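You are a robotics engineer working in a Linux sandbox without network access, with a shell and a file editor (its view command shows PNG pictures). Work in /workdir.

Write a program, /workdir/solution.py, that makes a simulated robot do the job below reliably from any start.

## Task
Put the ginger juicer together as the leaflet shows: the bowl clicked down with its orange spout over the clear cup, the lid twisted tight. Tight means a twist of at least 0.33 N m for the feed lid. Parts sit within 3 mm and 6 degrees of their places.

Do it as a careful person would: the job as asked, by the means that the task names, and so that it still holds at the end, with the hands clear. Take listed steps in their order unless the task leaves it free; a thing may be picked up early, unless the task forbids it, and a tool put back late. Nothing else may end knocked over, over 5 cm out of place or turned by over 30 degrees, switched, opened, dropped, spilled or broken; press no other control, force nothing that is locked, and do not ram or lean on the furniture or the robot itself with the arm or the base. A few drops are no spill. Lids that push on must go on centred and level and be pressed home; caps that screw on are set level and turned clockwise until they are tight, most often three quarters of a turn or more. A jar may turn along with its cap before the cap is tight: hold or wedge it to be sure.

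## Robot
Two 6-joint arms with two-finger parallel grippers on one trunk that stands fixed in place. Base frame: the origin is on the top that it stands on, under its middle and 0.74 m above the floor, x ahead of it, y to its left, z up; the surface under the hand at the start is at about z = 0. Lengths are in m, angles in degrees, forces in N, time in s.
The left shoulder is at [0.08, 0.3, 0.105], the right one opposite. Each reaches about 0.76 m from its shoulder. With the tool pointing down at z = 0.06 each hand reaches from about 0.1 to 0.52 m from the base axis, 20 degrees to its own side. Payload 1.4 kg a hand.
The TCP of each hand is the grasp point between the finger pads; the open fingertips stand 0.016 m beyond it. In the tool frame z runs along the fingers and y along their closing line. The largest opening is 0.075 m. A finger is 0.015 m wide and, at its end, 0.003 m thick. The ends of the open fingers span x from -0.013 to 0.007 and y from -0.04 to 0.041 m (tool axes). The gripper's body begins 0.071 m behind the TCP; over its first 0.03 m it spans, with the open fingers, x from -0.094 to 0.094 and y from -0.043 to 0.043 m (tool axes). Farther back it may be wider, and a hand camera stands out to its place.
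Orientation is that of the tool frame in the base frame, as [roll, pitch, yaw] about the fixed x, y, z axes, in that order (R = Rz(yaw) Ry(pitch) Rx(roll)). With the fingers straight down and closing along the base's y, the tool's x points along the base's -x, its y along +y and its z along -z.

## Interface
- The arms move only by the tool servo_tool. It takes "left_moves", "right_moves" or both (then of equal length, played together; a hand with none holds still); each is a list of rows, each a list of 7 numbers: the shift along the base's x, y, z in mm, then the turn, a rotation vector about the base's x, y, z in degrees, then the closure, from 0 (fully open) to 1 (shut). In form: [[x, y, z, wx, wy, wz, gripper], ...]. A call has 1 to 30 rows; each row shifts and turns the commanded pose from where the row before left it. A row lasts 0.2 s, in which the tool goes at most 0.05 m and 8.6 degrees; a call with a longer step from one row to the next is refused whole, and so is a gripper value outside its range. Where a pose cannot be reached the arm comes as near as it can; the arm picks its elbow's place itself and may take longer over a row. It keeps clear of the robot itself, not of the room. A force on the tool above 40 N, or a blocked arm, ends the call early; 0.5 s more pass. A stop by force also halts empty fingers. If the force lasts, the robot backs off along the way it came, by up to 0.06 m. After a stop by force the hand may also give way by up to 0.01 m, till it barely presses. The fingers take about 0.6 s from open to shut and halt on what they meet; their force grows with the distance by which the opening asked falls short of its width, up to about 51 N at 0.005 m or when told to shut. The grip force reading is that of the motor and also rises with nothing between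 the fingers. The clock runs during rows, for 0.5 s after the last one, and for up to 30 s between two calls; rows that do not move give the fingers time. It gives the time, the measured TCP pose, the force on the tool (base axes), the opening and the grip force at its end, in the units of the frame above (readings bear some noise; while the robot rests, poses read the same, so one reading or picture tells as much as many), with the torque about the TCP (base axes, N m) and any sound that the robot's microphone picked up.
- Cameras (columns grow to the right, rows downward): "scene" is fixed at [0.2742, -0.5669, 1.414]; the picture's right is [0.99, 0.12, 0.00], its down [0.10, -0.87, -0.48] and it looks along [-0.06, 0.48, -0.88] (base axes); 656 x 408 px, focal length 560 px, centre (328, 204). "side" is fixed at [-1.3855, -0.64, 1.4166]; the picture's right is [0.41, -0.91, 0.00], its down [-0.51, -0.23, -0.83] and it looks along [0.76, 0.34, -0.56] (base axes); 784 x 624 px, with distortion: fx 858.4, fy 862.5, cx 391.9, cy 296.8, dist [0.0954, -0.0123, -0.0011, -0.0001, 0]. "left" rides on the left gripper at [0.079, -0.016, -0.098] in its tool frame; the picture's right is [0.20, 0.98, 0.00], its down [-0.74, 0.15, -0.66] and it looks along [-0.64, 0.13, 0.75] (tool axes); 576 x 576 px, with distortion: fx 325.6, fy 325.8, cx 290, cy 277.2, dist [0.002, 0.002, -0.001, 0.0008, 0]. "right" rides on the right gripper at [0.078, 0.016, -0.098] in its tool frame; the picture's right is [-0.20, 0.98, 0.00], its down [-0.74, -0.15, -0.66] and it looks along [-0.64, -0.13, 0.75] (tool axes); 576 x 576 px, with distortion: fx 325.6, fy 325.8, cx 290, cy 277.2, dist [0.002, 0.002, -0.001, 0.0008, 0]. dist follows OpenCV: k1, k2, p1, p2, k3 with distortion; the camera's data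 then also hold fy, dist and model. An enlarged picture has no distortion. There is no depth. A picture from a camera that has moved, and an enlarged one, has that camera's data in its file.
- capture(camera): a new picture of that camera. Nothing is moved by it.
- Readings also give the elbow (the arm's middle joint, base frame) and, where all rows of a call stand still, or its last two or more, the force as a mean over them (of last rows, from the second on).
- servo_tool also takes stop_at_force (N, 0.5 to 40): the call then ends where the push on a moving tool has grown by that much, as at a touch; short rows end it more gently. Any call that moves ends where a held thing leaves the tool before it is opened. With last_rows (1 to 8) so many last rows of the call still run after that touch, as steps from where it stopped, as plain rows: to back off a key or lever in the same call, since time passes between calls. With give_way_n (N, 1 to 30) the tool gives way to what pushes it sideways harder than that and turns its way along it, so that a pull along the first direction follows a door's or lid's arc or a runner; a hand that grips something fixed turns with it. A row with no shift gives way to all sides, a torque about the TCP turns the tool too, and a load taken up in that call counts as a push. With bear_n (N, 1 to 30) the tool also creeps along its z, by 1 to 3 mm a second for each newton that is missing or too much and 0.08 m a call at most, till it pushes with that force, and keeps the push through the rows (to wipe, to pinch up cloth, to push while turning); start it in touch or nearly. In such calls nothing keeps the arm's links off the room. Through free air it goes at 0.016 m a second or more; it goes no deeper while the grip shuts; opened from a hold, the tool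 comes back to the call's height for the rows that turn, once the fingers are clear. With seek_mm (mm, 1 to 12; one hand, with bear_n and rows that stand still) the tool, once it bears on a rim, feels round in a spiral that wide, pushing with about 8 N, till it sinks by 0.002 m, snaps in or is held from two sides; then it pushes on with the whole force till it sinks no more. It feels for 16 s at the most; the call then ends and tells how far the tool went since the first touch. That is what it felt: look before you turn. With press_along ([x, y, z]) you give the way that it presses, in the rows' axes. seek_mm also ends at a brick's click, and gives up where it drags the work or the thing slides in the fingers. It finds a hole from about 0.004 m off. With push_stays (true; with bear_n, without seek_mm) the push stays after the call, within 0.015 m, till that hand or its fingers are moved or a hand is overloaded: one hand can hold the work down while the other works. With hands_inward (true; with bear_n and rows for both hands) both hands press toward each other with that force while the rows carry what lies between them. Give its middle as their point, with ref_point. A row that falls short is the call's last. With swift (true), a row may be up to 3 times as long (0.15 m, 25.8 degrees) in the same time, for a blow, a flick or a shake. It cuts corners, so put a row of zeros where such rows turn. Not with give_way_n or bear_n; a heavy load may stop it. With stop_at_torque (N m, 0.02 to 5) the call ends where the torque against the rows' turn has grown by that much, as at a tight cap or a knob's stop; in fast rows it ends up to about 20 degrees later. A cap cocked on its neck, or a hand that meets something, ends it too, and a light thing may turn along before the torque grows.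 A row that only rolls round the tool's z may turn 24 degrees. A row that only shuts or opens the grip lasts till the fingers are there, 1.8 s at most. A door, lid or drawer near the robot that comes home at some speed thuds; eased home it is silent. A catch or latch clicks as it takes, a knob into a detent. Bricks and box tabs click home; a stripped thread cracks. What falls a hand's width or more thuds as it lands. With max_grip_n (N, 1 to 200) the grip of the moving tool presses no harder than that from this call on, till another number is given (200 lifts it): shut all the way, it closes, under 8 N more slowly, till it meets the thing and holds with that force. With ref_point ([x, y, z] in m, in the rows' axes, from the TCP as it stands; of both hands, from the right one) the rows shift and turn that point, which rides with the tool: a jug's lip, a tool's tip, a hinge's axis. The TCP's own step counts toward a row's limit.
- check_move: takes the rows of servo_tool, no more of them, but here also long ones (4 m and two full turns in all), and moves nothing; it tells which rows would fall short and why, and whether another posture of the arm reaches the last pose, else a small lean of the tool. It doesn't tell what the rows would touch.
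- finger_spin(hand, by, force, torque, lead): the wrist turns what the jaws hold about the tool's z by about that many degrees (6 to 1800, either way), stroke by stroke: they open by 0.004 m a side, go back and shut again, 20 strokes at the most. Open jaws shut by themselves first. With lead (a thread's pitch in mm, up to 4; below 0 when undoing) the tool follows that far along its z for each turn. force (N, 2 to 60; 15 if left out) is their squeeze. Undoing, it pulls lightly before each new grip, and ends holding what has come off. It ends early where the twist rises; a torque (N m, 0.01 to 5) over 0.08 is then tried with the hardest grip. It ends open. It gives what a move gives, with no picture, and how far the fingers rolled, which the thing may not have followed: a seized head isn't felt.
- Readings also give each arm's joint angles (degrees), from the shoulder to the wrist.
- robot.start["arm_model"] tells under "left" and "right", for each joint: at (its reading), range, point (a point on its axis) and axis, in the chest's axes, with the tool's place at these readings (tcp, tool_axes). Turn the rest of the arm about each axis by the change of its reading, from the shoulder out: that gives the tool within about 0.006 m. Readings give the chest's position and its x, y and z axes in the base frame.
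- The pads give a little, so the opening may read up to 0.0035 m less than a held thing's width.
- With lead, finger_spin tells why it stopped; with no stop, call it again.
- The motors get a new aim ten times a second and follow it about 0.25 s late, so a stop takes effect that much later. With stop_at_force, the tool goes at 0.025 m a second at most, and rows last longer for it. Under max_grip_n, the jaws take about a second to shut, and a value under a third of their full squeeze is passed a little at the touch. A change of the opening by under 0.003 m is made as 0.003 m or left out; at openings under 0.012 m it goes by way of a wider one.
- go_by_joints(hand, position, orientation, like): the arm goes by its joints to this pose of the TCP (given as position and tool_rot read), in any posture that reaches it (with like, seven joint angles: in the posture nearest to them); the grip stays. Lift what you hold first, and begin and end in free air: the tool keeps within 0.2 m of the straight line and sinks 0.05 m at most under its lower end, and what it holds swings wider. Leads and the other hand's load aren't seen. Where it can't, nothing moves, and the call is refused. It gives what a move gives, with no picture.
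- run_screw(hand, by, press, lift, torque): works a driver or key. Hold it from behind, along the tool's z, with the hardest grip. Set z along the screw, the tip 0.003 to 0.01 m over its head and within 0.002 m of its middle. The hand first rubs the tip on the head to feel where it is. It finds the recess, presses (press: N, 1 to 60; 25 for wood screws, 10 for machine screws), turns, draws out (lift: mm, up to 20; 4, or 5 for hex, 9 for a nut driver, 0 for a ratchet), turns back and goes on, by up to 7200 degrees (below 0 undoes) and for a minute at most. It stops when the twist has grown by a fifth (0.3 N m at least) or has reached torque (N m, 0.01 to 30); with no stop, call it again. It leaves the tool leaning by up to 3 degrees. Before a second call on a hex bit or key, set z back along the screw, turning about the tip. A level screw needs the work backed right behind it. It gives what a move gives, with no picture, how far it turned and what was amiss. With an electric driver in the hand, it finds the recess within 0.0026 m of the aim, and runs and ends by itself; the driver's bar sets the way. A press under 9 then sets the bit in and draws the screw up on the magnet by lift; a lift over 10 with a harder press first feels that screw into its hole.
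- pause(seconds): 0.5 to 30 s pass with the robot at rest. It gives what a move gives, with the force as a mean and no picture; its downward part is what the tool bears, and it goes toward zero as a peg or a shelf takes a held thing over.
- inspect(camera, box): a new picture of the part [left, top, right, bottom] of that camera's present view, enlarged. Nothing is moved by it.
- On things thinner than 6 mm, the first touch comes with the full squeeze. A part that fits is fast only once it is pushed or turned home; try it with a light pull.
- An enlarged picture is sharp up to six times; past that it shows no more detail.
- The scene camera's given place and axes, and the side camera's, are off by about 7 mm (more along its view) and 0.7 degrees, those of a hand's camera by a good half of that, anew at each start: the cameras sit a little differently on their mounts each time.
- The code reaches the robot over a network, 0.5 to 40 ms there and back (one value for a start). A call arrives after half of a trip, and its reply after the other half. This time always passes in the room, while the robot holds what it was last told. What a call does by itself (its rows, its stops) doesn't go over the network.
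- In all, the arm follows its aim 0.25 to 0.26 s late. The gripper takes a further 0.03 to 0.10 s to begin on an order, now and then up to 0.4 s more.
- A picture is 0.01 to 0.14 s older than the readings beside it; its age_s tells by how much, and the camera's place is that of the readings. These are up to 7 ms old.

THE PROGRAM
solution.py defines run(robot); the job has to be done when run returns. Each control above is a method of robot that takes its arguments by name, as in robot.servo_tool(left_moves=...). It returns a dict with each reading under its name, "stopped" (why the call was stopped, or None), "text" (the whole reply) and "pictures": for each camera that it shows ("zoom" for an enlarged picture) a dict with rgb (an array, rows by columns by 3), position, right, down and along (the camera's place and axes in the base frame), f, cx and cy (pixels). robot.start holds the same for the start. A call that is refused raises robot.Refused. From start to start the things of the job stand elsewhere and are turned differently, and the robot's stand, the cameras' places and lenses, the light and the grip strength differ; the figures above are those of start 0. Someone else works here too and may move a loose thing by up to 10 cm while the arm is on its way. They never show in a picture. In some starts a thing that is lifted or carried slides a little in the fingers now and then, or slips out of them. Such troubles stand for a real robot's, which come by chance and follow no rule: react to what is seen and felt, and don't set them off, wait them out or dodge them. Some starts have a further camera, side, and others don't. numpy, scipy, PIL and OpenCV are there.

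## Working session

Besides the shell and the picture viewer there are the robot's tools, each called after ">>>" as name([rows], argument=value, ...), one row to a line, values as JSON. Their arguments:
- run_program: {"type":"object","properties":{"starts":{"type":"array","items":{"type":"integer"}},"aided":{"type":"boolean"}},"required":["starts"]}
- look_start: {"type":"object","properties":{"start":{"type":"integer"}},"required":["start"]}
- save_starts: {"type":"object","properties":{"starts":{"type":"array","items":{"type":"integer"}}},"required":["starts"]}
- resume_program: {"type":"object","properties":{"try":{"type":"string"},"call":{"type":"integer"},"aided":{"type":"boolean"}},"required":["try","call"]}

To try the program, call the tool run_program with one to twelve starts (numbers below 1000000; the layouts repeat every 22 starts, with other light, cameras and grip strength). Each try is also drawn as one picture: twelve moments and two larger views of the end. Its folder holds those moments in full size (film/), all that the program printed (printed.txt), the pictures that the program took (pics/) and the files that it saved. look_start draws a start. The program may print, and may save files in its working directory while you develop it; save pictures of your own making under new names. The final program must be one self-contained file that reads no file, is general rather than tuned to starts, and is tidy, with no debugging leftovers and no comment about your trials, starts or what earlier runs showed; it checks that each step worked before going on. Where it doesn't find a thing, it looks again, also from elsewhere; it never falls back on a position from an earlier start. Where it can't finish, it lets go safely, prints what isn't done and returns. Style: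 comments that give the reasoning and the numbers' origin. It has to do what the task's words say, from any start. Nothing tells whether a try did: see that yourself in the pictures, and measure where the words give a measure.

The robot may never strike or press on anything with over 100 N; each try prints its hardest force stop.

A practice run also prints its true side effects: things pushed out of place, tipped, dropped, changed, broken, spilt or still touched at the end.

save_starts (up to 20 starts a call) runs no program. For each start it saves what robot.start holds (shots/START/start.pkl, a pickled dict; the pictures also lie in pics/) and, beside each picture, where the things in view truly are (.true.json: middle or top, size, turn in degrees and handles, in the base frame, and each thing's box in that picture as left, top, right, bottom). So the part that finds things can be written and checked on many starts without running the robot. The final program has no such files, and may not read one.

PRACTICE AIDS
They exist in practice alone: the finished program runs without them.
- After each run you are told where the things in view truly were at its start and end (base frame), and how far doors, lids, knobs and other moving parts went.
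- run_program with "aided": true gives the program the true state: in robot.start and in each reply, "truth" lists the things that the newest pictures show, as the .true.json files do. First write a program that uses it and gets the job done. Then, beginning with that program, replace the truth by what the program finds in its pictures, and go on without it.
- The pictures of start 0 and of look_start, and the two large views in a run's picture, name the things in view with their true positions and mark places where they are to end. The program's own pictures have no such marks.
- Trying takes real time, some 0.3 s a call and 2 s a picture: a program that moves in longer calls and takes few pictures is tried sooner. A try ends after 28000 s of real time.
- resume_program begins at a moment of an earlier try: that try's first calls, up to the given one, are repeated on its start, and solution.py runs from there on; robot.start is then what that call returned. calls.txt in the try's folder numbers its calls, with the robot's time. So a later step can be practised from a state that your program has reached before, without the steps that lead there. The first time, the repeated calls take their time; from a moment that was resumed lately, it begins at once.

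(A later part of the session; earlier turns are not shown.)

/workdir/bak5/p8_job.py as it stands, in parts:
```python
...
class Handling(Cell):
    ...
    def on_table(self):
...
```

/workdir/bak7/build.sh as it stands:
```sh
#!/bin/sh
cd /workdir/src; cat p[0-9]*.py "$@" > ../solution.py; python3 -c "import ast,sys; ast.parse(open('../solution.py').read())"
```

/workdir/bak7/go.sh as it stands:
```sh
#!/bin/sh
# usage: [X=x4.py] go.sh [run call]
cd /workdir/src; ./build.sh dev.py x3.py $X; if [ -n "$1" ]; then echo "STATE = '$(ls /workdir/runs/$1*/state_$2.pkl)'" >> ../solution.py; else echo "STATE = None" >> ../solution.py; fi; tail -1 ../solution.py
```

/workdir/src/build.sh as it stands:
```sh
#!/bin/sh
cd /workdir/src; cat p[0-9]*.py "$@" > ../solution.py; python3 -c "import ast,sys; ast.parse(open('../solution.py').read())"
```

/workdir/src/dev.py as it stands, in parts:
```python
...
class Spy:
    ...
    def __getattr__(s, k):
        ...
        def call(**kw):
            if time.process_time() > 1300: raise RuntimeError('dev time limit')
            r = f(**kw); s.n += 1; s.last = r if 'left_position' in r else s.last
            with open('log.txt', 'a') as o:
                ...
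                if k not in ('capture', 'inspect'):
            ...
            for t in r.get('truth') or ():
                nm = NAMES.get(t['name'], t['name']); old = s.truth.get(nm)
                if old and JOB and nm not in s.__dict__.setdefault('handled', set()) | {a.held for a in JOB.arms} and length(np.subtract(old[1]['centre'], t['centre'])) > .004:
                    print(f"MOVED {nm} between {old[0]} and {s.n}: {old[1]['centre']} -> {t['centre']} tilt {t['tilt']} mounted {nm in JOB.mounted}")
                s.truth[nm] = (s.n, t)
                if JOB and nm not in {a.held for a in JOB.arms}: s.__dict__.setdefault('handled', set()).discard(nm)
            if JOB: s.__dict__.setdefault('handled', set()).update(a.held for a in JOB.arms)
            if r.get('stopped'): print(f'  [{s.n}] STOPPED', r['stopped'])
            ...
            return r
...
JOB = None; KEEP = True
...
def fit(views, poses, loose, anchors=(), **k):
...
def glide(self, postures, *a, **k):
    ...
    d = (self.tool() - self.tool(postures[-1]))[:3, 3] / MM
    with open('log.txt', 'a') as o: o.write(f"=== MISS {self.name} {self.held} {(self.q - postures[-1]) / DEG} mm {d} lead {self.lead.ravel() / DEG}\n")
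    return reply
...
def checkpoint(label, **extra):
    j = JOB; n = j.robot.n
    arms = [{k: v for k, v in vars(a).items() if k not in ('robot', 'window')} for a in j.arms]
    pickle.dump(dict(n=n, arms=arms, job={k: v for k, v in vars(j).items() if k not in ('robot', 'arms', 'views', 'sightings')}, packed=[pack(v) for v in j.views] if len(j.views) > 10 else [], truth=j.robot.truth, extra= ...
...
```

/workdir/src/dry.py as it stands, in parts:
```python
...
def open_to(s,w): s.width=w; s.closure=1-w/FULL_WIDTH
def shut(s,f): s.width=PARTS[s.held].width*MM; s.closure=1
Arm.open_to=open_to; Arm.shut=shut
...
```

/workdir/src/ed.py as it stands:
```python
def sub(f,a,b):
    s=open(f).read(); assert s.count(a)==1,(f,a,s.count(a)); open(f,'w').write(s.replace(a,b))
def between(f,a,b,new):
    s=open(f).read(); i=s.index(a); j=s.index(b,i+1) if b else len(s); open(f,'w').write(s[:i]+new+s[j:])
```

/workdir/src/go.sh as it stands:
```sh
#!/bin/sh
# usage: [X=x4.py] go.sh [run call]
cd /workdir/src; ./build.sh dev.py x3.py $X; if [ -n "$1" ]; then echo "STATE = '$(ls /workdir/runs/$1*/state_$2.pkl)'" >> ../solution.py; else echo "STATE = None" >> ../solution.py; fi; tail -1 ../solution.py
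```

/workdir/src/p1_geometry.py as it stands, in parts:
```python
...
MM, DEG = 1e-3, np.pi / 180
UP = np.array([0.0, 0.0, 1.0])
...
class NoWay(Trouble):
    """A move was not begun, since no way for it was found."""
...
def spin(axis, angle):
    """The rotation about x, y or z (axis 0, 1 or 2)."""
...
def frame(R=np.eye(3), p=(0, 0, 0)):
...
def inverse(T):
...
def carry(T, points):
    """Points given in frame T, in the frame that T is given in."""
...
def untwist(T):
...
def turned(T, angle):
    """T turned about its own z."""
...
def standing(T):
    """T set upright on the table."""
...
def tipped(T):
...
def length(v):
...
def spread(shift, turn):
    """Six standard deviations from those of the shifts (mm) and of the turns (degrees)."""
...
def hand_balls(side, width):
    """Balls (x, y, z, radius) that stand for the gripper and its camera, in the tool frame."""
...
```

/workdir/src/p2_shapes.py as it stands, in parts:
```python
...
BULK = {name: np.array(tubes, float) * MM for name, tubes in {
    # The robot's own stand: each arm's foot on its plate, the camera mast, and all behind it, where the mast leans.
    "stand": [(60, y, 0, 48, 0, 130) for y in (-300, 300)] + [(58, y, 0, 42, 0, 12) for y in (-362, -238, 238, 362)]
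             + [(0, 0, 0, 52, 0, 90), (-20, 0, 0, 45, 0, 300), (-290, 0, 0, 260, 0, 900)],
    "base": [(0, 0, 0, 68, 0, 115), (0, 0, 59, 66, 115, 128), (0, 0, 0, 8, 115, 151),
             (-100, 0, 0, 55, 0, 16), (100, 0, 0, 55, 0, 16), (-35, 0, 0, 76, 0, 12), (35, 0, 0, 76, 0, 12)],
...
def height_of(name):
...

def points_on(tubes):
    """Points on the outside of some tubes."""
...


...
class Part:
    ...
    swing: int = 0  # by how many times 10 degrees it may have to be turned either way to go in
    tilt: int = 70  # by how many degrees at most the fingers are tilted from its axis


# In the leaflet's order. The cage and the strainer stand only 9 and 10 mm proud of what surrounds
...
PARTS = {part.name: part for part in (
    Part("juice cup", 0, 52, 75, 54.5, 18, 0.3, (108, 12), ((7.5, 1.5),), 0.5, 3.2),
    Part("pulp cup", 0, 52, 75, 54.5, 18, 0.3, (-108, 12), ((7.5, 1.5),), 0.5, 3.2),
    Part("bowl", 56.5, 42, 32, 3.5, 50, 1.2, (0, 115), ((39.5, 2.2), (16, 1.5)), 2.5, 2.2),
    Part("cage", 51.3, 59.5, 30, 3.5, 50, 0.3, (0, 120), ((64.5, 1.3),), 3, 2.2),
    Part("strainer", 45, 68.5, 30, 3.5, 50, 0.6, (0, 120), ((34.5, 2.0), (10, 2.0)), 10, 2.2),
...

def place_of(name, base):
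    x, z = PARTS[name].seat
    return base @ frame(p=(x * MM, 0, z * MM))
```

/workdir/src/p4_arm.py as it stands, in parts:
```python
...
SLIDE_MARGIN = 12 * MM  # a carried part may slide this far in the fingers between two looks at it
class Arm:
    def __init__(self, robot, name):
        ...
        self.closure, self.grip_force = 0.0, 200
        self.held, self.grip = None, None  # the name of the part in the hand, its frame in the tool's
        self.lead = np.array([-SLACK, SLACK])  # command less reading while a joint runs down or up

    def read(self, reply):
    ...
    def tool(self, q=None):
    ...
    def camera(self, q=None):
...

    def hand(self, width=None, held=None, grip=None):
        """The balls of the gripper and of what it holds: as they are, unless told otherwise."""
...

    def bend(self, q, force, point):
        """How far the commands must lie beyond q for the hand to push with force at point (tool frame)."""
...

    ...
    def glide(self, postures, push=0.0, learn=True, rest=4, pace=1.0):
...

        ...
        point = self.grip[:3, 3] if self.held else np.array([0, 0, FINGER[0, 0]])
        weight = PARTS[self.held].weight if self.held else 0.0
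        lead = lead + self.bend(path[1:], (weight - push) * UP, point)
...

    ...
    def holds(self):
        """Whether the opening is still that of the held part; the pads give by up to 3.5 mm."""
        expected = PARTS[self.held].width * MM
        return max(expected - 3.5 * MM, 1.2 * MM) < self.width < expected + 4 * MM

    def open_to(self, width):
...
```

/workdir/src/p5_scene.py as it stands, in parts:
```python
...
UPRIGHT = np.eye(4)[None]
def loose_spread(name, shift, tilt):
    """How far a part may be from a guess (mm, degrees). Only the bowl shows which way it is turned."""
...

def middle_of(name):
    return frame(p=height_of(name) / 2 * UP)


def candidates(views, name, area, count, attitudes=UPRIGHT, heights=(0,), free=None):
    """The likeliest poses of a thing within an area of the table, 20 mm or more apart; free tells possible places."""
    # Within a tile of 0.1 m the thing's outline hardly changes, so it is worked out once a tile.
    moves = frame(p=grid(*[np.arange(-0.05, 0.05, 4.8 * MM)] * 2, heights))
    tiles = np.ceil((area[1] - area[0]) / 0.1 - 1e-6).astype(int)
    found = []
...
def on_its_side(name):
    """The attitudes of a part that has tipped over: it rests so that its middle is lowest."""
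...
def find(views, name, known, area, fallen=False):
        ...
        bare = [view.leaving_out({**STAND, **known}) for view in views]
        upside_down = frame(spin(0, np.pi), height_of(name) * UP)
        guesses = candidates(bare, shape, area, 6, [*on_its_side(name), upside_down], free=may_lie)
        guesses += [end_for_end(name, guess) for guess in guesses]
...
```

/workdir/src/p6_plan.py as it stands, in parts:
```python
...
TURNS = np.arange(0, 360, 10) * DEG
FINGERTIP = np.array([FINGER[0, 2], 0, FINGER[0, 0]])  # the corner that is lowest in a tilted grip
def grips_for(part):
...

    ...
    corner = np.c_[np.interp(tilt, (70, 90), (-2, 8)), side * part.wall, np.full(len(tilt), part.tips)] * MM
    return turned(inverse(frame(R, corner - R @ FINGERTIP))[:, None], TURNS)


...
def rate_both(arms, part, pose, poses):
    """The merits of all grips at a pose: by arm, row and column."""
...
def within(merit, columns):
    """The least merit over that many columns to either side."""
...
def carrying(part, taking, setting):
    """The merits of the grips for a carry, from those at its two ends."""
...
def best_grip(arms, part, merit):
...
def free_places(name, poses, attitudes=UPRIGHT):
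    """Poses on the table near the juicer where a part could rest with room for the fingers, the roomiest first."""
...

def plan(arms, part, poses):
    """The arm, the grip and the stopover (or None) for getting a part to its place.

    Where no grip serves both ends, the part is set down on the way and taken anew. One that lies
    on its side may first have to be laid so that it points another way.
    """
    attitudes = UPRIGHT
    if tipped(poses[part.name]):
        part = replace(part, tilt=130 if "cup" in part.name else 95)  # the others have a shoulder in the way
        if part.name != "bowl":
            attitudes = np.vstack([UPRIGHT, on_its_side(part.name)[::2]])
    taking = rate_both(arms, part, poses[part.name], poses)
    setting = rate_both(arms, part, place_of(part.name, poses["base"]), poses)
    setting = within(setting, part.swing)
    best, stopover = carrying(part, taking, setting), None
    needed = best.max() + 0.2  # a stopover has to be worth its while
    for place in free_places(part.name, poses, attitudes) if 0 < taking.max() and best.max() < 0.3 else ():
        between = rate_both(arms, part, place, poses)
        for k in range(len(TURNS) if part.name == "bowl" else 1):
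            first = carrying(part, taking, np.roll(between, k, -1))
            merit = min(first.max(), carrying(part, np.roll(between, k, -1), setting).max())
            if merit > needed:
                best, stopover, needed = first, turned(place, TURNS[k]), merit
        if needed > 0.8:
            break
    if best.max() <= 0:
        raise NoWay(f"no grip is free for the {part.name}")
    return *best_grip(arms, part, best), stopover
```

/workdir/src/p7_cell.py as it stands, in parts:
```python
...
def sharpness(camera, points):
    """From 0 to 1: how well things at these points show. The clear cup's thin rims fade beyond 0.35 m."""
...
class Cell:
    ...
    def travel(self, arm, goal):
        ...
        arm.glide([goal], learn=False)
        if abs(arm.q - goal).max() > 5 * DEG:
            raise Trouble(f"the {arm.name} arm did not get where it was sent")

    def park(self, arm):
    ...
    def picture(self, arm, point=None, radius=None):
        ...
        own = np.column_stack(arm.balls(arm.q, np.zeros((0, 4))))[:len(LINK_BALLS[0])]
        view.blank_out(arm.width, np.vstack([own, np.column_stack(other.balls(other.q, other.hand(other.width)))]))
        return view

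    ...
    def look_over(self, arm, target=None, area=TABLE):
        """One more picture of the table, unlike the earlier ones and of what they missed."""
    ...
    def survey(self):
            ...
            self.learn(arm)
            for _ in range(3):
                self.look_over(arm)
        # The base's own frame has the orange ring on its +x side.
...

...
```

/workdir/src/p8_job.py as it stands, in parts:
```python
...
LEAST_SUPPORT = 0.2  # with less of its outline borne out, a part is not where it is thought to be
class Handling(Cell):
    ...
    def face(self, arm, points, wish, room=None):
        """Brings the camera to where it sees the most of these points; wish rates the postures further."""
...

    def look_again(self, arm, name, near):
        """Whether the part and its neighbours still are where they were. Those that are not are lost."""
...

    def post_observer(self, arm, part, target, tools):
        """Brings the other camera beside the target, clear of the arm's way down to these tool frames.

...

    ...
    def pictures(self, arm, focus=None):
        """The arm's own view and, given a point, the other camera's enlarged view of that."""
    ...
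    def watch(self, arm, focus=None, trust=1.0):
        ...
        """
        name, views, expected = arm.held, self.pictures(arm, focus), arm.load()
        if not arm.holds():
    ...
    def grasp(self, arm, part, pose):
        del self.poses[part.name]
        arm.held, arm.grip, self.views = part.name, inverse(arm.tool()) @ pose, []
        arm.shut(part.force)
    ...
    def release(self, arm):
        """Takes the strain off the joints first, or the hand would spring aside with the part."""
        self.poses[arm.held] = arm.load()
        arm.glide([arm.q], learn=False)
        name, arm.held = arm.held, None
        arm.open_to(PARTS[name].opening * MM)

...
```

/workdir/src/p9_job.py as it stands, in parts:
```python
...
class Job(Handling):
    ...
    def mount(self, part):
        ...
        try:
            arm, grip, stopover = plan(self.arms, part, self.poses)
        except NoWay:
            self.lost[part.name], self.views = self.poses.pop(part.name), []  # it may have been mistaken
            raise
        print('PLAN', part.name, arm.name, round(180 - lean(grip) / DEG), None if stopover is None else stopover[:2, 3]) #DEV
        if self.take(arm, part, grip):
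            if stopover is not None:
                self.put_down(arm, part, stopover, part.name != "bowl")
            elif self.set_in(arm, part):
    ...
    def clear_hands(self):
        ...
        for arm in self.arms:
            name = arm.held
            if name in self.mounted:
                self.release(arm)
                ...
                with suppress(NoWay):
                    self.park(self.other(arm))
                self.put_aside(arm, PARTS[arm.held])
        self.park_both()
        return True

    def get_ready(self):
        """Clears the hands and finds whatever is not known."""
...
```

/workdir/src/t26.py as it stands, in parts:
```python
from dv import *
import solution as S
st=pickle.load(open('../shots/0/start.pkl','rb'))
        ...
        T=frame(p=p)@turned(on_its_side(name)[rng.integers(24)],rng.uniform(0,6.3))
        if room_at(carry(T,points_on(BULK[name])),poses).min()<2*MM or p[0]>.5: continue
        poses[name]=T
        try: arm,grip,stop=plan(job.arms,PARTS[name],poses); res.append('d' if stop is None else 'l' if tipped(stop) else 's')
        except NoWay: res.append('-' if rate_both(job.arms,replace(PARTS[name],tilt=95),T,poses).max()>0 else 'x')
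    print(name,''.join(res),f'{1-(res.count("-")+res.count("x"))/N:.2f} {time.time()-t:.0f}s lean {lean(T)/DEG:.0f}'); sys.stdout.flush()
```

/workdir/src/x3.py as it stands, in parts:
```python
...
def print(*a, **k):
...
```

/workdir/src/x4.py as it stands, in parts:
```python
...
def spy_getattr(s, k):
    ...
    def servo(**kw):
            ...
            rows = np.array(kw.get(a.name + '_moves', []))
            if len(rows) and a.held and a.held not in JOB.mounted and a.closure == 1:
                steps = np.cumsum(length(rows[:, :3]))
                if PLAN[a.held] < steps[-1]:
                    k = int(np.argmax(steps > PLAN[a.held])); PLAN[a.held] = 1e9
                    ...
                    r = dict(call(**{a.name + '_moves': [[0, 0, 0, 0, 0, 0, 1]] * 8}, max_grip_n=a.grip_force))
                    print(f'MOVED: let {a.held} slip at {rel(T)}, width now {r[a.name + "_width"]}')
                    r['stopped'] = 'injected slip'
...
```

```bash
cd /workdir/src; grep -n 'held\b' p*.py | cut -c1-140; cat > /tmp/e.py <<'E'
from ed import *
sub('p2_shapes.py','''    tilt: int = 70  # by how many degrees at most the fingers are tilted from its axis
''','''    tilt: int = 70  # by how many degrees at most the fingers are tilted from its axis
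    by_foot: bool = False  # whether it is held from its lower end; tips is then counted from its top
''')
sub('p2_shapes.py','''

def place_of(''','''# A part that has tipped over needs steeper grips, but on all except the cups a shoulder is soon in the way.
TIPPED = {name: replace(part, tilt=130 if "cup" in name else 95) for name, part in PARTS.items()}
BY_THE_FOOT = {name: replace(TIPPED[name], wall=0, tips=tips, opening=75, width=width, by_foot=True)
               for name, tips, width in (("juice cup", 52, 53), ("pulp cup", 52, 53), ("strainer", 71, 59))}


def place_of(''')
sub('p2_shapes.py','''def points_on(tubes):''','''def middle_of(name):
    return frame(p=height_of(name) / 2 * UP)


def upside_down(name):
    return frame(spin(0, np.pi), height_of(name) * UP)


def points_on(tubes):''')
sub('p5_scene.py','''def middle_of(name):
    return frame(p=height_of(name) / 2 * UP)


''','')
sub('p5_scene.py','''        upside_down = frame(spin(0, np.pi), height_of(name) * UP)
''','')
sub('p5_scene.py','[*on_its_side(name), upside_down]','[*on_its_side(name), upside_down(name)]')
sub('p6_plan.py','''    return turned(inverse(frame(R, corner - R @ FINGERTIP))[:, None], TURNS)
''','''    grips = turned(inverse(frame(R, corner - R @ FINGERTIP))[:, None], TURNS)
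    return grips @ upside_down(part.name) if part.by_foot else grips
''')
between('p6_plan.py','def plan(','''    if best.max() <= 0:''','''def plan(arms, part, poses):
    """How to get a part to its place: the way to hold it, the arm, the grip and the stopover (or None).

    Where no grip serves both ends, the part is set down on the way and taken anew. One that has
    tipped over may first have to be laid on its side so that it points a better way.
    """
    name, attitudes = part.name, UPRIGHT
    if tipped(poses[name]):
        part = TIPPED[name]
        if name != "bowl":  # its spouts keep it from lying in a known way
            attitudes = np.vstack([UPRIGHT, on_its_side(name)[::2]])
    hold, taking = part, rate_both(arms, part, poses[name], poses)
    setting = within(rate_both(arms, part, place_of(name, poses["base"]), poses), part.swing)
    best, stopover = carrying(part, taking, setting), None
    if taking.max() <= 0 and tipped(poses[name]) and name in BY_THE_FOOT:
        hold = BY_THE_FOOT[name]
        taking = rate_both(arms, hold, poses[name], poses)
    needed = max(best.max() + 0.2, 0)  # a stopover has to be worth its while
    for place in free_places(name, poses, attitudes) if taking.max() > 0 and best.max() < 0.3 else ():
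        leaving = rate_both(arms, hold, place, poses)
        retaking = leaving if hold is part else rate_both(arms, part, place, poses)
        for k in range(len(TURNS) if name == "bowl" else 1):
            first = carrying(hold, taking, np.roll(leaving, k, -1))
            merit = min(first.max(), carrying(part, np.roll(retaking, k, -1), setting).max())
            if merit > needed:
                best, stopover, needed = first, turned(place, TURNS[k]), merit
        if needed > 0.8:
            break
''')
sub('p6_plan.py','''        raise NoWay(f"no grip is free for the {part.name}")
    return *best_grip(arms, part, best), stopover''','''        raise NoWay(f"no grip is free for the {name}")
    return hold, *best_grip(arms, hold, best), stopover''')
sub('p9_job.py','arm, grip, stopover = plan(','part, arm, grip, stopover = plan(')
sub('p4_arm.py','''        self.held, self.grip = None, None  # the name of the part in the hand, its frame in the tool's
''','''        self.held, self.grip = None, None  # the part in the hand, and its frame in the tool's
''')
between('p4_arm.py','    def hand(self','    def bend(','''    def hand(self):
        """The balls of the gripper and of what it holds."""
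        load = carry(self.grip, points_on(BULK[self.held.name])) if self.held else np.zeros((0, 3))
        return np.vstack([hand_balls(self.side, self.width), np.c_[load, np.full(len(load), SLIDE_MARGIN)]])

''')
sub('p4_arm.py','PARTS[self.held].weight','self.held.weight')
sub('p4_arm.py','PARTS[self.held].width','self.held.width')
sub('p7_cell.py','other.hand(other.width)','hand_balls(other.side, other.width)')
sub('p8_job.py','name, views, expected = arm.held,','name, views, expected = arm.held.name,')
sub('p8_job.py','arm.held, arm.grip, self.views = part.name,','arm.held, arm.grip, self.views = part,')
sub('p8_job.py','''        self.poses[arm.held] = arm.load()
        arm.glide([arm.q], learn=False)
        name, arm.held = arm.held, None
        arm.open_to(PARTS[name].opening * MM)''','''        self.poses[arm.held.name] = arm.load()
        arm.glide([arm.q], learn=False)
        part, arm.held = arm.held, None
        arm.open_to(part.opening * MM)''')
sub('p9_job.py','            name = arm.held\n','            name = arm.held and arm.held.name\n')
sub('p9_job.py','PARTS[arm.held]','arm.held')
sub('p7_cell.py','''        if abs(arm.q - goal).max() > 5 * DEG:
''','''        miss = untwist(inverse(arm.tool(goal)) @ arm.tool())
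        if length(miss[:3]) > 20 * MM or length(miss[3:]) > 7 * DEG:
''')
between('p7_cell.py','''            self.park(self.other(arm))
            for _ in range(3):
                self.look_over(arm, area=area)''','\0END','''            self.park(self.other(arm))
            targets = [None] * 3 + [place_of(name, self.poses["base"])[:3, 3]] if fallen and attempt else [None] * 3
            for target in targets:
                with suppress(NoWay):  # close to its own foot, an arm has few places to look from
                    self.look_over(arm, target, area)
''') if False else None
s=open('p7_cell.py').read(); i=s.index('''            for _ in range(3):
                self.look_over(arm, area=area)''')
open('p7_cell.py','w').write(s[:i]+'''            with suppress(NoWay):  # close to its own foot, an arm has few places to look from
                for _ in range(3):
                    self.look_over(arm, area=area)
                if fallen and attempt:
                    self.look_over(arm, place_of(name, self.poses["base"])[:3, 3])
''')
between('p8_job.py','    def look_again(','    def post_observer(','''    def recheck(self, name):
        """Whether a part and its neighbours are, in the views, where they were. Those that are not are lost."""
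        loose = {other: loose_spread(other, 4, 0.3 if on_table(pose) else 3)
                 for other, pose in self.poses.items() if other in PARTS and other not in self.mounted}
        result = fit(self.views, self.poses, loose, reach=6 * MM, camera_spread=spread(2, 0.4))
        gone = [other for other in loose if result.support[other] < LEAST_SUPPORT
                and (other == name or result.seen[other] > 0.6)]
        if name not in gone:
            self.poses[name] = standing(result.poses[name]) if on_table(self.poses[name]) else result.poses[name]
        self.lost.update({other: self.poses.pop(other) for other in gone})
        return not gone

    def look_again(self, arm, name, near):
        """Takes a close look at a part, from a posture near the given one; whether all is as it was."""
        points = carry(self.poses[name], points_on(BULK[name]))
        self.face(arm, points, lambda postures: sharpness(arm.camera(postures), points[:1])[:, 0]
                  - length(postures - near) / (200 * DEG))
        self.views = self.pictures(arm)
        return self.recheck(name)

''')
sub('p9_job.py','''        except NoWay:
            self.lost[part.name], self.views = self.poses.pop(part.name), []  # it may have been mistaken
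            raise''','''        except NoWay:
            # It may have been mistaken, or a neighbour that seems to be in the way may have gone.
            self.views, pose = [], self.poses.pop(part.name)
            self.lost[part.name] = pose
            self.get_ready()
            self.recheck(part.name)
            raise''')
sub('p9_job.py','''            self.views, pose = [], self.poses.pop(part.name)
            self.lost[part.name] = pose
''','''            self.lost[part.name], self.views = self.poses.pop(part.name), []
''')
sub('dev.py','{a.held for a in JOB.arms} and','{a.held and a.held.name for a in JOB.arms} and')
sub('dev.py','not in {a.held for a in JOB.arms}:','not in {a.held and a.held.name for a in JOB.arms}:')
sub('dev.py','update(a.held for a in JOB.arms)','update(a.held and a.held.name for a in JOB.arms)')
sub('dev.py','{self.held} {(self.q','{self.held and self.held.name} {(self.q')
sub('dev.py',"if k not in ('robot', 'window')} for a in j.arms]","if k not in ('robot', 'window', 'held')} for a in j.arms]")
s=open('x4.py').read().replace('a.held not in','a.held.name not in').replace('PLAN[a.held]','PLAN[a.held.name]').replace('{a.held}','{a.held.name}'); open('x4.py','w').write(s)
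sub('dry.py','PARTS[s.held].width','s.held.width')
E
PYTHONPATH=. python3 /tmp/e.py; ./build.sh; sed -i "s/try: arm,grip,stop=plan(job.arms,PARTS\[name\],poses); res.append(/try: hold,arm,grip,stop=plan(job.arms,PARTS[name],poses); res.append('f' if hold.by_foot else /; s/^        if room_at/        if 'UP' in os.environ: T=frame(p=p)@upside_down(name)\n        if room_at/; s/^import solution as S/import solution as S, os/" t26.py;  (timeout 570 python3 t26.py 12 'juice cup' > /tmp/o1 2>&1 &) ; UP=1 timeout 570 python3 t26.py 8 strainer; cat /tmp/o1
```

```text
p2_shapes.py:182:    """How a loose part is held and where it belongs; lengths in mm, forces in N."""
p2_shapes.py:187:    width: float    # what the opening reads with the part held
p4_arm.py:27:        self.held, self.grip = None, None  # the name of the part in the hand, its frame in the tool's
p4_arm.py:54:        """The frame of the held part."""
p4_arm.py:68:    def hand(self, width=None, held=None, grip=None):
p4_arm.py:71:            width, held, grip = self.width, self.held, self.grip
p4_arm.py:73:        if held:
p4_arm.py:74:            load = carry(grip, points_on(BULK[held]))
p4_arm.py:119:        push (N) is a further downward force at the held part's axis, or at the fingertips.
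p4_arm.py:126:        point = self.grip[:3, 3] if self.held else np.array([0, 0, FINGER[0, 0]])
p4_arm.py:127:        weight = PARTS[self.held].weight if self.held else 0.0
p4_arm.py:158:        """Whether the opening is still that of the held part; the pads give by up to 3.5 mm."""
p4_arm.py:159:        expected = PARTS[self.held].width * MM
p4_arm.py:261:        level = bool(arm.held) and lean(arm.tool(ends) @ arm.grip).max() < 20 * DEG  # what is upright stays so
p7_cell.py:33:        arm.glide(waypoints[1:], learn=False, rest=0, pace=0.7 if arm.held else 1.0)
p8_job.py:101:        """Measures where the held part is, and so how it sits in the hand; whether it could be made out.
p8_job.py:105:        name, views, expected = arm.held, self.pictures(arm, focus), arm.load()
p8_job.py:139:        arm.held, arm.grip, self.views = part.name, inverse(arm.tool()) @ pose, []
p8_job.py:146:        self.poses[arm.held] = arm.load()
p8_job.py:148:        name, arm.held = arm.held, None
p8_job.py:170:        """How freely the held part can be set down at a place, turned by each of TURNS."""
p8_job.py:174:        """Carries the held part over the target; returns that, turned as suits the arm where this is free."""
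p8_job.py:195:        """Sets the held part down where that is easiest: upright if its grip allows it, or else on its side."""
p9_job.py:22:        """Lines the held part up at this height over its place, then lowers it into what lies beneath."""
p9_job.py:52:        # To get to the middle of that play: lightly held, so that the fingers slip, on to its end, then back by half.
p9_job.py:63:        # Its top is what shows best. A part that is held up by a rim lies 4 mm or more too high.
p9_job.py:74:        """Takes the held part to its place and lets it go there; whether it has come to sit."""
p9_job.py:125:        """Turns the held lid clockwise by up to 80 degrees; whether its stop was felt.
p9_job.py:130:        held, angle, stiff = arm.load(), 0.0, 0.0
p9_job.py:136:            arm.carry_to(raised(turned(held, -angle), (arm.load() - held)[2, 3]), push=3, learn=False)
p9_job.py:137:            moment = arm.moment[2] + np.cross((arm.tool() - held)[:3, 3], arm.force)[2]
p9_job.py:142:            print(f'TWIST {self.twisted / DEG:.0f} read {wrap(heading(held) - heading(arm.load())) / DEG:.0f} z {(arm.load() -
p9_job.py:179:            name = arm.held
p9_job.py:187:            if arm.held:
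p9_job.py:190:                self.put_aside(arm, PARTS[arm.held])
juice cup xxsllllxllsf 0.75 426s lean 88
```

```bash
cd /workdir/src; cat > /tmp/e.py <<'E'
from ed import *
sub('p6_plan.py','''        if needed > 0.8:
''','''        if needed > (0.8 if attitudes is UPRIGHT else 0.3):
''')
E
PYTHONPATH=. python3 /tmp/e.py; ./build.sh; sed -i "s/^    print(name,''.join/    print(name,''.join/; s/^        except NoWay: \(.*\)$/        except NoWay: \1\n        print(res[-1],p,poses['base'][:2,3],T[:3,2],f'{time.time()-t:.0f}s',flush=True)/" t26.py; (timeout 300 python3 t26.py 12 'juice cup' > /tmp/o1 2>&1 &) ; UP=1 timeout 300 python3 t26.py 8 strainer; cat /tmp/o1
```

```text
f [ 0.243 -0.134  0.   ] [0.33  0.145] [ 0. -0. -1.] 13s
x [ 0.182 -0.307  0.   ] [ 0.33  -0.055] [ 0. -0. -1.] 119s
f [ 0.188 -0.167  0.   ] [ 0.33  -0.055] [ 0. -0. -1.] 129s
f [ 0.156 -0.066  0.   ] [0.33  0.145] [ 0. -0. -1.] 141s
f [ 0.242 -0.137  0.   ] [0.33  0.145] [ 0. -0. -1.] 156s
f [ 0.185 -0.097  0.   ] [0.33  0.145] [ 0. -0. -1.] 170s
f [ 0.308 -0.059  0.   ] [0.33  0.145] [ 0. -0. -1.] 184s
f [ 0.239 -0.274  0.   ] [ 0.33  -0.055] [ 0. -0. -1.] 195s
strainer fxffffff 0.88 195s lean 180
x [0.086 0.065 0.   ] [ 0.33  -0.055] [-0.999  0.     0.035] 33s
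x [ 0.137 -0.02   0.   ] [ 0.33  -0.055] [0.999 0.    0.035] 34s
s [0.166 0.285 0.   ] [0.33  0.045] [0.5   0.865 0.035] 77s
l [ 0.123 -0.023  0.   ] [0.33  0.145] [0.    0.999 0.035] 106s
l [0.21  0.275 0.   ] [0.33  0.145] [ 0.259 -0.965  0.035] 119s
l [ 0.184 -0.021  0.   ] [0.33  0.045] [-0.5   -0.865  0.035] 145s
l [ 0.189 -0.028  0.   ] [0.33  0.145] [0.865 0.5   0.035] 151s
x [ 0.207 -0.046  0.   ] [ 0.33  -0.055] [ 0.965 -0.259  0.035] 152s
l [ 0.317 -0.06   0.   ] [0.33  0.145] [0.259 0.965 0.035] 154s
l [0.218 0.007 0.   ] [0.33  0.045] [-0.    -0.999  0.035] 189s
s [0.193 0.098 0.   ] [0.33  0.145] [-0.965 -0.259  0.035] 190s
```

```bash
cd /workdir/src; ls ../runs/041_start101/state* ../runs/041_start99/state*; tail -2 ../runs/041_start101/calls.txt | cut -c1-150; ./go.sh 041_start101 502
```

```text
../runs/041_start101/state_124.pkl
../runs/041_start101/state_177.pkl
../runs/041_start101/state_302.pkl
../runs/041_start101/state_314.pkl
../runs/041_start101/state_427.pkl
../runs/041_start101/state_502.pkl
../runs/041_start101/state_75.pkl
../runs/041_start99/state_205.pkl
../runs/041_start99/state_76.pkl
501 1107.9 s servo_tool
502 1109.7 s servo_tool
STATE = '/workdir/runs/041_start101/state_502.pkl'
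```

>>> resume_program(try="041_start101", call=502, aided=true)

```text
start 101: the program ran to its end; ended at 1709 s after 295 calls; force stops 0; side effects: none; picture: runs/042_start101/film.png
truly, at the start (base frame, m): pulp cup middle [0.032, -0.123, 0.04], turned 77.0 degrees; juice cup middle [0.152, 0.2, 0.04], turned 64.0 degrees; wiper cage middle [0.128, 0.047, 0.035], turned -175.0 degrees; cone strainer middle [0.189, -0.364, 0.04], turned 32.0 degrees; juicer auger middle [0.455, -0.18, 0.041], turned -90.0 degrees; juicer pusher middle [0.195, -0.066, 0.042], turned 105.0 degrees; juicer bowl middle [0.415, 0.205, 0.033], turned -168.0 degrees; feed lid middle [0.409, -0.383, 0.05], turned -102.0 degrees; juicer base middle [0.33, -0.055, 0.076], turned -90.0 degrees; juicer leaflet middle [0.613, -0.123, 0.133], turned -91.0 degrees; drip pan middle [0.281, -0.596, 0.015], turned -65.0 degrees; cross bar middle [0.44, -0.62, 0.012], turned -87.0 degrees; walnut tray middle [0.22, 0.6, 0.014], turned -90.0 degrees
truly, at the end (base frame, m): pulp cup middle [0.33, 0.054, 0.052], turned 150.0 degrees; juice cup middle [0.33, -0.162, 0.052], turned 5.0 degrees; wiper cage middle [0.33, -0.056, 0.155], turned 131.0 degrees; cone strainer middle [0.329, -0.055, 0.16], turned 23.0 degrees; juicer auger middle [0.329, -0.055, 0.165], turned -92.0 degrees; juicer pusher middle [0.331, -0.055, 0.258], turned 106.0 degrees; juicer bowl middle [0.33, -0.054, 0.148], turned -89.0 degrees; feed lid middle [0.33, -0.055, 0.221], turned -152.0 degrees; drip pan middle [0.281, -0.596, 0.015], turned -65.0 degrees; walnut tray middle [0.22, 0.6, 0.014], turned -90.0 degrees; cross bar middle [0.44, -0.62, 0.012], turned -87.0 degrees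; honey press frame middle [0.33, -0.805, 0.08], turned -90.0 degrees; spindle rest middle [0.462, -0.835, 0.02], turned -90.0 degrees; honey press leaflet middle [0.619, -0.805, 0.133], turned -90.0 degrees
[523] MOVED:   [523] find strainer in 6 views: (-168.3,-195.5,79.1) lean(0.3,-0.7) yaw -90.7 | true[523] (-166,-196,0..80) tilt 180 yaw -94
[542]   [542] STOPPED stopped in row 25 (left hand): the held thing left the tool; the commanded pose is now the measured one
[543] Trying to set the strainer in its place: the left arm was stopped: stopped in row 25 (left hand): the held thing left the tool; the commanded pose is now the measured one.
[556] MOVED:   [556] find strainer in 3 views: (33.8,319.8,28.1) lean(-23.2,-50.0) yaw -30.5 | true[556] (17,285,-34..113) tilt 74 yaw 76
[797] The juicer is put together.
```

```bash
cd /workdir/runs; sed -n '1,/checkpoint set the strainer/p' 042_start101/dbg.txt | cut -c1-210 | grep -v 'look_again [^s]' | head -24
```

```text
MOVED:   [523] find strainer in 6 views: (-168.3,-195.5,79.1) lean(0.3,-0.7) yaw -90.7 | true[523] (-166,-196,0..80) tilt 180 yaw -94
PLAN strainer left 115 [0.42 0.25]
  [530] recheck lid (77.2,-327.2,0.4) lean(0.1,0.1) yaw 89.3 sup 0.62/1.0 moved 1.2mm 0.1d  | true[530] (79,-328,0..100) tilt 0 yaw -12
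  [530] recheck strainer (-167.8,-196.1,78.9) lean(-0.0,-0.2) yaw -90.7 sup 0.69/1.0 moved 0.8mm 0.6d  | true[530] (-166,-196,0..80) tilt 180 yaw -94
  [536] reach strainer (-167.3,-194.3,82.0) lean(0.2,-0.6) yaw -90.7 sup 0.46/0.4 moved 3.6mm 0.5d  | true[536] (-166,-196,0..80) tilt 180 yaw -94
  [541] watch strainer (-166.1,-197.5,225.1) lean(1.1,-2.0) yaw -91.3 sup 0.82/0.3 moved 2.6mm 0.3d  | true[541] (-164,-198,142..226) tilt 178 yaw -95
  [542] STOPPED stopped in row 25 (left hand): the held thing left the tool; the commanded pose is now the measured one
  [542] heard: thud
Trying to set the strainer in its place: the left arm was stopped: stopped in row 25 (left hand): the held thing left the tool; the commanded pose is now the measured one.
MOVED:   [556] find strainer in 3 views: (33.8,319.8,28.1) lean(-23.2,-50.0) yaw -30.5 | true[556] (17,285,-34..113) tilt 74 yaw 76
PLAN strainer left 45 None
  [562] recheck strainer (35.5,320.7,28.1) lean(-23.5,-49.9) yaw -30.5 sup 0.62/1.0 moved 2.0mm 0.3d  | true[562] (17,285,-34..113) tilt 74 yaw 76
  [568] reach strainer (36.0,320.8,29.4) lean(-23.3,-50.0) yaw -30.5 sup 0.55/1.0 moved 1.3mm 0.2d  | true[568] (17,285,-34..113) tilt 74 yaw 76
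  [573] watch strainer (39.7,319.1,175.6) lean(-24.9,-49.7) yaw -27.6 sup 0.67/0.9 moved 4.3mm 2.3d  | true[573] (20,283,111..257) tilt 76 yaw 72
  [573] watch strainer (39.7,319.1,175.6) lean(-24.9,-49.7) yaw -27.6 sup 0.67/0.9 moved 4.3mm 2.3d  | true[573] (20,283,111..257) tilt 76 yaw 72
  [580] watch strainer (-1.9,-0.4,225.2) lean(-0.0,1.1) yaw -9.8 sup 0.70/0.9 moved 0.4mm 0.1d  | true[580] (-2,2,224..306) tilt 1 yaw 113
  [585] watch strainer (-1.7,1.7,166.5) lean(0.7,-0.6) yaw -9.8 sup 0.72/1.6 moved 2.6mm 0.7d base:0.47/0.5 bowl:0.38/1.5 cage:0.50/1.6 | true[585] (-2,0,166..248) tilt 1 yaw 113
  [590] watch strainer (-0.5,0.1,152.9) lean(0.3,0.1) yaw -9.9 sup 0.67/1.5 moved 0.8mm 0.1d base:0.49/0.5 bowl:0.38/1.6 cage:0.48/1.6 | true[590] (-1,-1,153..233) tilt 0 yaw 113
GATE strainer 0 -0.9
  [596] watch strainer (-0.1,0.8,130.2) lean(0.1,-0.3) yaw -10.0 sup 0.48/1.5 moved 0.7mm 0.1d base:0.53/0.6 bowl:0.41/1.7 cage:0.53/1.7 | true[596] (-1,0,130..211) tilt 0 yaw 113
GATE strainer 0 0.2
  [602] sits strainer (-0.5,0.9,119.7) lean(-0.0,-0.2) yaw -10.0 sup 0.57/1.9 moved 1.1mm 0.2d base:0.53/0.5 bowl:0.45/1.4 cage:0.52/1.5 | true[602] (-1,0,120..200) tilt 0 yaw 113
  [602] sits strainer (-6.2,-2.0,123.8) lean(4.5,2.0) yaw -9.9 sup 0.22/1.9 moved 9.3mm 5.0d base:0.53/0.5 bowl:0.49/1.4 cage:0.52/1.6 | true[602] (-1,0,120..200) tilt 0 yaw 113
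SITS strainer 0.8195047580971758 -0.33129976454451815 0.22417010488755476 0.5664746858060996
```

```bash
cd /workdir/runs; grep -hE 'look_again [a-z ]+ \(' 0{36,37,38,39,40,41}*/dbg.txt /dev/null -H | python3 -c "
import sys,re
for l in sys.stdin:
    m=re.search(r'sup ([\d.]+)/([\d.]+)',l)
    if float(m[1])<.27 and float(m[2])>.55: print(l.strip().replace('/dbg.txt:','')[:170])
"; grep -hE 'look_again' 0{36,37,38,39,40,41}*/dbg.txt | wc -l
```

```text
036_start48  [170] look_again lid (56.0,-259.4,2.2) lean(0.0,0.0) yaw 88.6 sup 0.06/1.0 moved 3.8mm 0.0d  | true[170] (138,-313,0..100) tilt 0 yaw -149
037_start67  [380] look_again auger (130.0,-22.5,-1.5) lean(-0.0,-0.0) yaw 89.4 sup 0.06/1.0 moved 2.0mm 0.0d  | true[380] (151,-82,0..82) tilt 0 yaw -79
037_start73  [81] look_again juice cup (-109.4,212.9,1.1) lean(-0.1,-0.2) yaw 91.8 sup 0.26/1.0 moved 1.6mm 0.2d  | true[81] (-109,211,0..80) tilt 0 yaw 119
038_start76  [95] look_again juice cup (-155.7,72.5,3.0) lean(-0.0,0.0) yaw 90.6 sup 0.05/1.0 moved 3.2mm 0.0d  | true[95] (-224,108,0..80) tilt 0 yaw -11
038_start80  [143] look_again pulp cup (-222.4,-111.4,-3.9) lean(-0.0,0.0) yaw 89.4 sup 0.13/1.0 moved 7.3mm 0.0d  | true[143] (-227,-51,0..80) tilt 0 yaw -32
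039_start85  [164] look_again lid (105.0,-346.5,0.2) lean(-0.0,-0.0) yaw 89.5 sup 0.06/1.0 moved 0.2mm 0.0d  | true[164] (106,-346,0..100) tilt 0 yaw 94
039_start85  [181] look_again lid (105.8,-345.1,1.5) lean(0.0,0.0) yaw 89.5 sup 0.12/0.8 moved 1.4mm 0.0d  | true[181] (106,-346,0..100) tilt 0 yaw 94
039_start91  [149] look_again pulp cup (-235.2,-222.0,2.2) lean(-0.0,-0.0) yaw 89.5 sup 0.04/1.0 moved 3.9mm 0.0d  | true[149] (-178,-236,0..80) tilt 0 yaw 67
040_start104  [184] look_again lid (94.5,-333.1,1.1) lean(-0.0,-0.0) yaw 89.5 sup 0.25/1.0 moved 1.0mm 0.0d  | true[184] (96,-332,0..100) tilt 0 yaw 175
040_start107  [98] look_again juice cup (-270.1,-61.6,1.0) lean(0.0,-0.0) yaw 89.4 sup 0.10/1.0 moved 1.4mm 0.1d  | true[98] (-215,-67,0..80) tilt 0 yaw 73
040_start92  [226] look_again bowl (102.5,240.8,-1.3) lean(0.1,-0.0) yaw 8.8 sup 0.04/1.0 moved 4.6mm 0.2d  | true[226] (81,303,0..66) tilt 0 yaw 6
041_start96  [205] look_again lid (102.0,-362.0,0.8) lean(-0.0,0.0) yaw 91.1 sup 0.22/0.9 moved 0.7mm 0.0d  | true[205] (104,-361,0..100) tilt 0 yaw -111
041_start96  [265] look_again lid (100.4,-362.9,0.7) lean(-0.0,-0.0) yaw 91.1 sup 0.13/0.7 moved 2.2mm 0.0d  | true[265] (104,-361,0..100) tilt 0 yaw -111
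041_start96  [296] look_again cage (-74.1,323.1,0.2) lean(-0.0,0.0) yaw 91.1 sup 0.04/1.0 moved 5.9mm 0.0d  | true[296] (-134,331,0..70) tilt 0 yaw 30
041_start97  [116] look_again juice cup (-9.9,-105.3,24.8) lean(-19.2,10.6) yaw -2.1 sup 0.18/1.0 moved 2.9mm 1.1d  | true[116] (-172,-84,-5..60) tilt 88 yaw 56
041_start97  [194] look_again juice cup (-237.7,314.1,29.6) lean(50.9,26.3) yaw 110.3 sup 0.12/1.0 moved 5.6mm 2.1d  | true[194] (-197,326,-14..67) tilt 88 yaw -153
041_start97  [241] look_again juice cup (-4.2,-309.3,30.4) lean(-29.6,-49.0) yaw 42.8 sup 0.12/1.0 moved 4.3mm 1.4d  | true[241] (-5,-353,-4..59) tilt 88 yaw -93
620
```

```bash
cd /workdir/src; ls -la; wc -l p*.py; cat build.sh go.sh; ls /workdir/runs | tail -20
```

```text
total 304
drwxr-xr-x  2 agent agent  4096 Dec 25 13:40 .
drwxr-xr-x 11 agent agent  4096 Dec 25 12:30 ..
-rwxr-xr-x  1 agent agent   135 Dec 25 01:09 build.sh
-rw-r--r--  1 agent agent  7833 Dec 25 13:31 dev.py
-rw-r--r--  1 agent agent  1017 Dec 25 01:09 dev_survey.py
-rw-r--r--  1 agent agent  2180 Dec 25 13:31 dry.py
-rw-r--r--  1 agent agent  2516 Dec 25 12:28 dry2.py
-rw-r--r--  1 agent agent  4570 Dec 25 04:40 dv.py
-rw-r--r--  1 agent agent   241 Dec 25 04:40 ed.py
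-rwxr-xr-x  1 agent agent   256 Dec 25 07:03 go.sh
-rw-r--r--  1 agent agent  9104 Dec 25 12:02 p1_geometry.py
-rw-r--r--  1 agent agent 12944 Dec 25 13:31 p2_shapes.py
-rw-r--r--  1 agent agent 14909 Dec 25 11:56 p3_vision.py
-rw-r--r--  1 agent agent 16002 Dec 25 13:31 p4_arm.py
-rw-r--r--  1 agent agent 10170 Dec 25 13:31 p5_scene.py
-rw-r--r--  1 agent agent  6833 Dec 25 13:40 p6_plan.py
-rw-r--r--  1 agent agent 10286 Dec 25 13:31 p7_cell.py
-rw-r--r--  1 agent agent 11058 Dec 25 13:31 p8_job.py
-rw-r--r--  1 agent agent 11857 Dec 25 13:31 p9_job.py
-rwxr-xr-x  1 agent agent   477 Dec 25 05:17 rep.sh
-rw-r--r--  1 agent agent   482 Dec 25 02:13 show.py
-rw-r--r--  1 agent agent   997 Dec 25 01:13 t1.py
-rw-r--r--  1 agent agent   888 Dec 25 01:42 t10.py
-rw-r--r--  1 agent agent   980 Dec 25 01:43 t11.py
-rw-r--r--  1 agent agent  1030 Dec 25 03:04 t12.py
-rw-r--r--  1 agent agent   794 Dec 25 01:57 t13.py
-rw-r--r--  1 agent agent  1378 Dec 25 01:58 t14.py
-rw-r--r--  1 agent agent   977 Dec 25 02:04 t15.py
-rw-r--r--  1 agent agent  1037 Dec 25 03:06 t16.py
-rw-r--r--  1 agent agent   806 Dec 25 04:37 t17.py
-rw-r--r--  1 agent agent   822 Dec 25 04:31 t18.py
-rw-r--r--  1 agent agent  1330 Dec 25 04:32 t19.py
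-rw-r--r--  1 agent agent   921 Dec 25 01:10 t2.py
-rw-r--r--  1 agent agent   477 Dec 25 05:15 t20.py
-rw-r--r--  1 agent agent   479 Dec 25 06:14 t21.py
-rw-r--r--  1 agent agent   774 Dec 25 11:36 t22.py
-rw-r--r--  1 agent agent   933 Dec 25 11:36 t23.py
-rw-r--r--  1 agent agent   819 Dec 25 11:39 t24.py
-rw-r--r--  1 agent agent  1062 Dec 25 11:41 t25.py
-rw-r--r--  1 agent agent  1308 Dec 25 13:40 t26.py
-rw-r--r--  1 agent agent  1442 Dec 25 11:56 t27.py
-rw-r--r--  1 agent agent   931 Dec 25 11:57 t28.py
-rw-r--r--  1 agent agent  1536 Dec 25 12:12 t29.py
-rw-r--r--  1 agent agent  1360 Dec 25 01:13 t3.py
-rw-r--r--  1 agent agent   452 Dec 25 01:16 t4.py
-rw-r--r--  1 agent agent   210 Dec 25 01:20 t5.py
-rw-r--r--  1 agent agent   701 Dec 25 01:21 t6.py
-rw-r--r--  1 agent agent   424 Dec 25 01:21 t7.py
-rw-r--r--  1 agent agent   847 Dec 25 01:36 t8.py
-rw-r--r--  1 agent agent   961 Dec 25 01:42 t9.py
-rw-r--r--  1 agent agent   823 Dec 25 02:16 x1.py
-rw-r--r--  1 agent agent  1800 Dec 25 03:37 x2.py
-rw-r--r--  1 agent agent  1040 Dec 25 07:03 x3.py
-rw-r--r--  1 agent agent  1615 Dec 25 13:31 x4.py
   231 p1_geometry.py
   230 p2_shapes.py
   254 p3_vision.py
   290 p4_arm.py
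   196 p5_scene.py
   129 p6_plan.py
   192 p7_cell.py
   205 p8_job.py
   236 p9_job.py
  1963 total
#!/bin/sh
cd /workdir/src; cat p[0-9]*.py "$@" > ../solution.py; python3 -c "import ast,sys; ast.parse(open('../solution.py').read())"
#!/bin/sh
# usage: [X=x4.py] go.sh [run call]
cd /workdir/src; ./build.sh dev.py x3.py $X; if [ -n "$1" ]; then echo "STATE = '$(ls /workdir/runs/$1*/state_$2.pkl)'" >> ../solution.py; else echo "STATE = None" >> ../solution.py; fi; tail -1 ../solution.py
038_start81
039_start82
039_start85
039_start88
039_start89
039_start90
039_start91
040_start104
040_start107
040_start92
040_start93
040_start94
040_start95
041_start100
041_start101
041_start96
041_start97
041_start98
041_start99
042_start101
```

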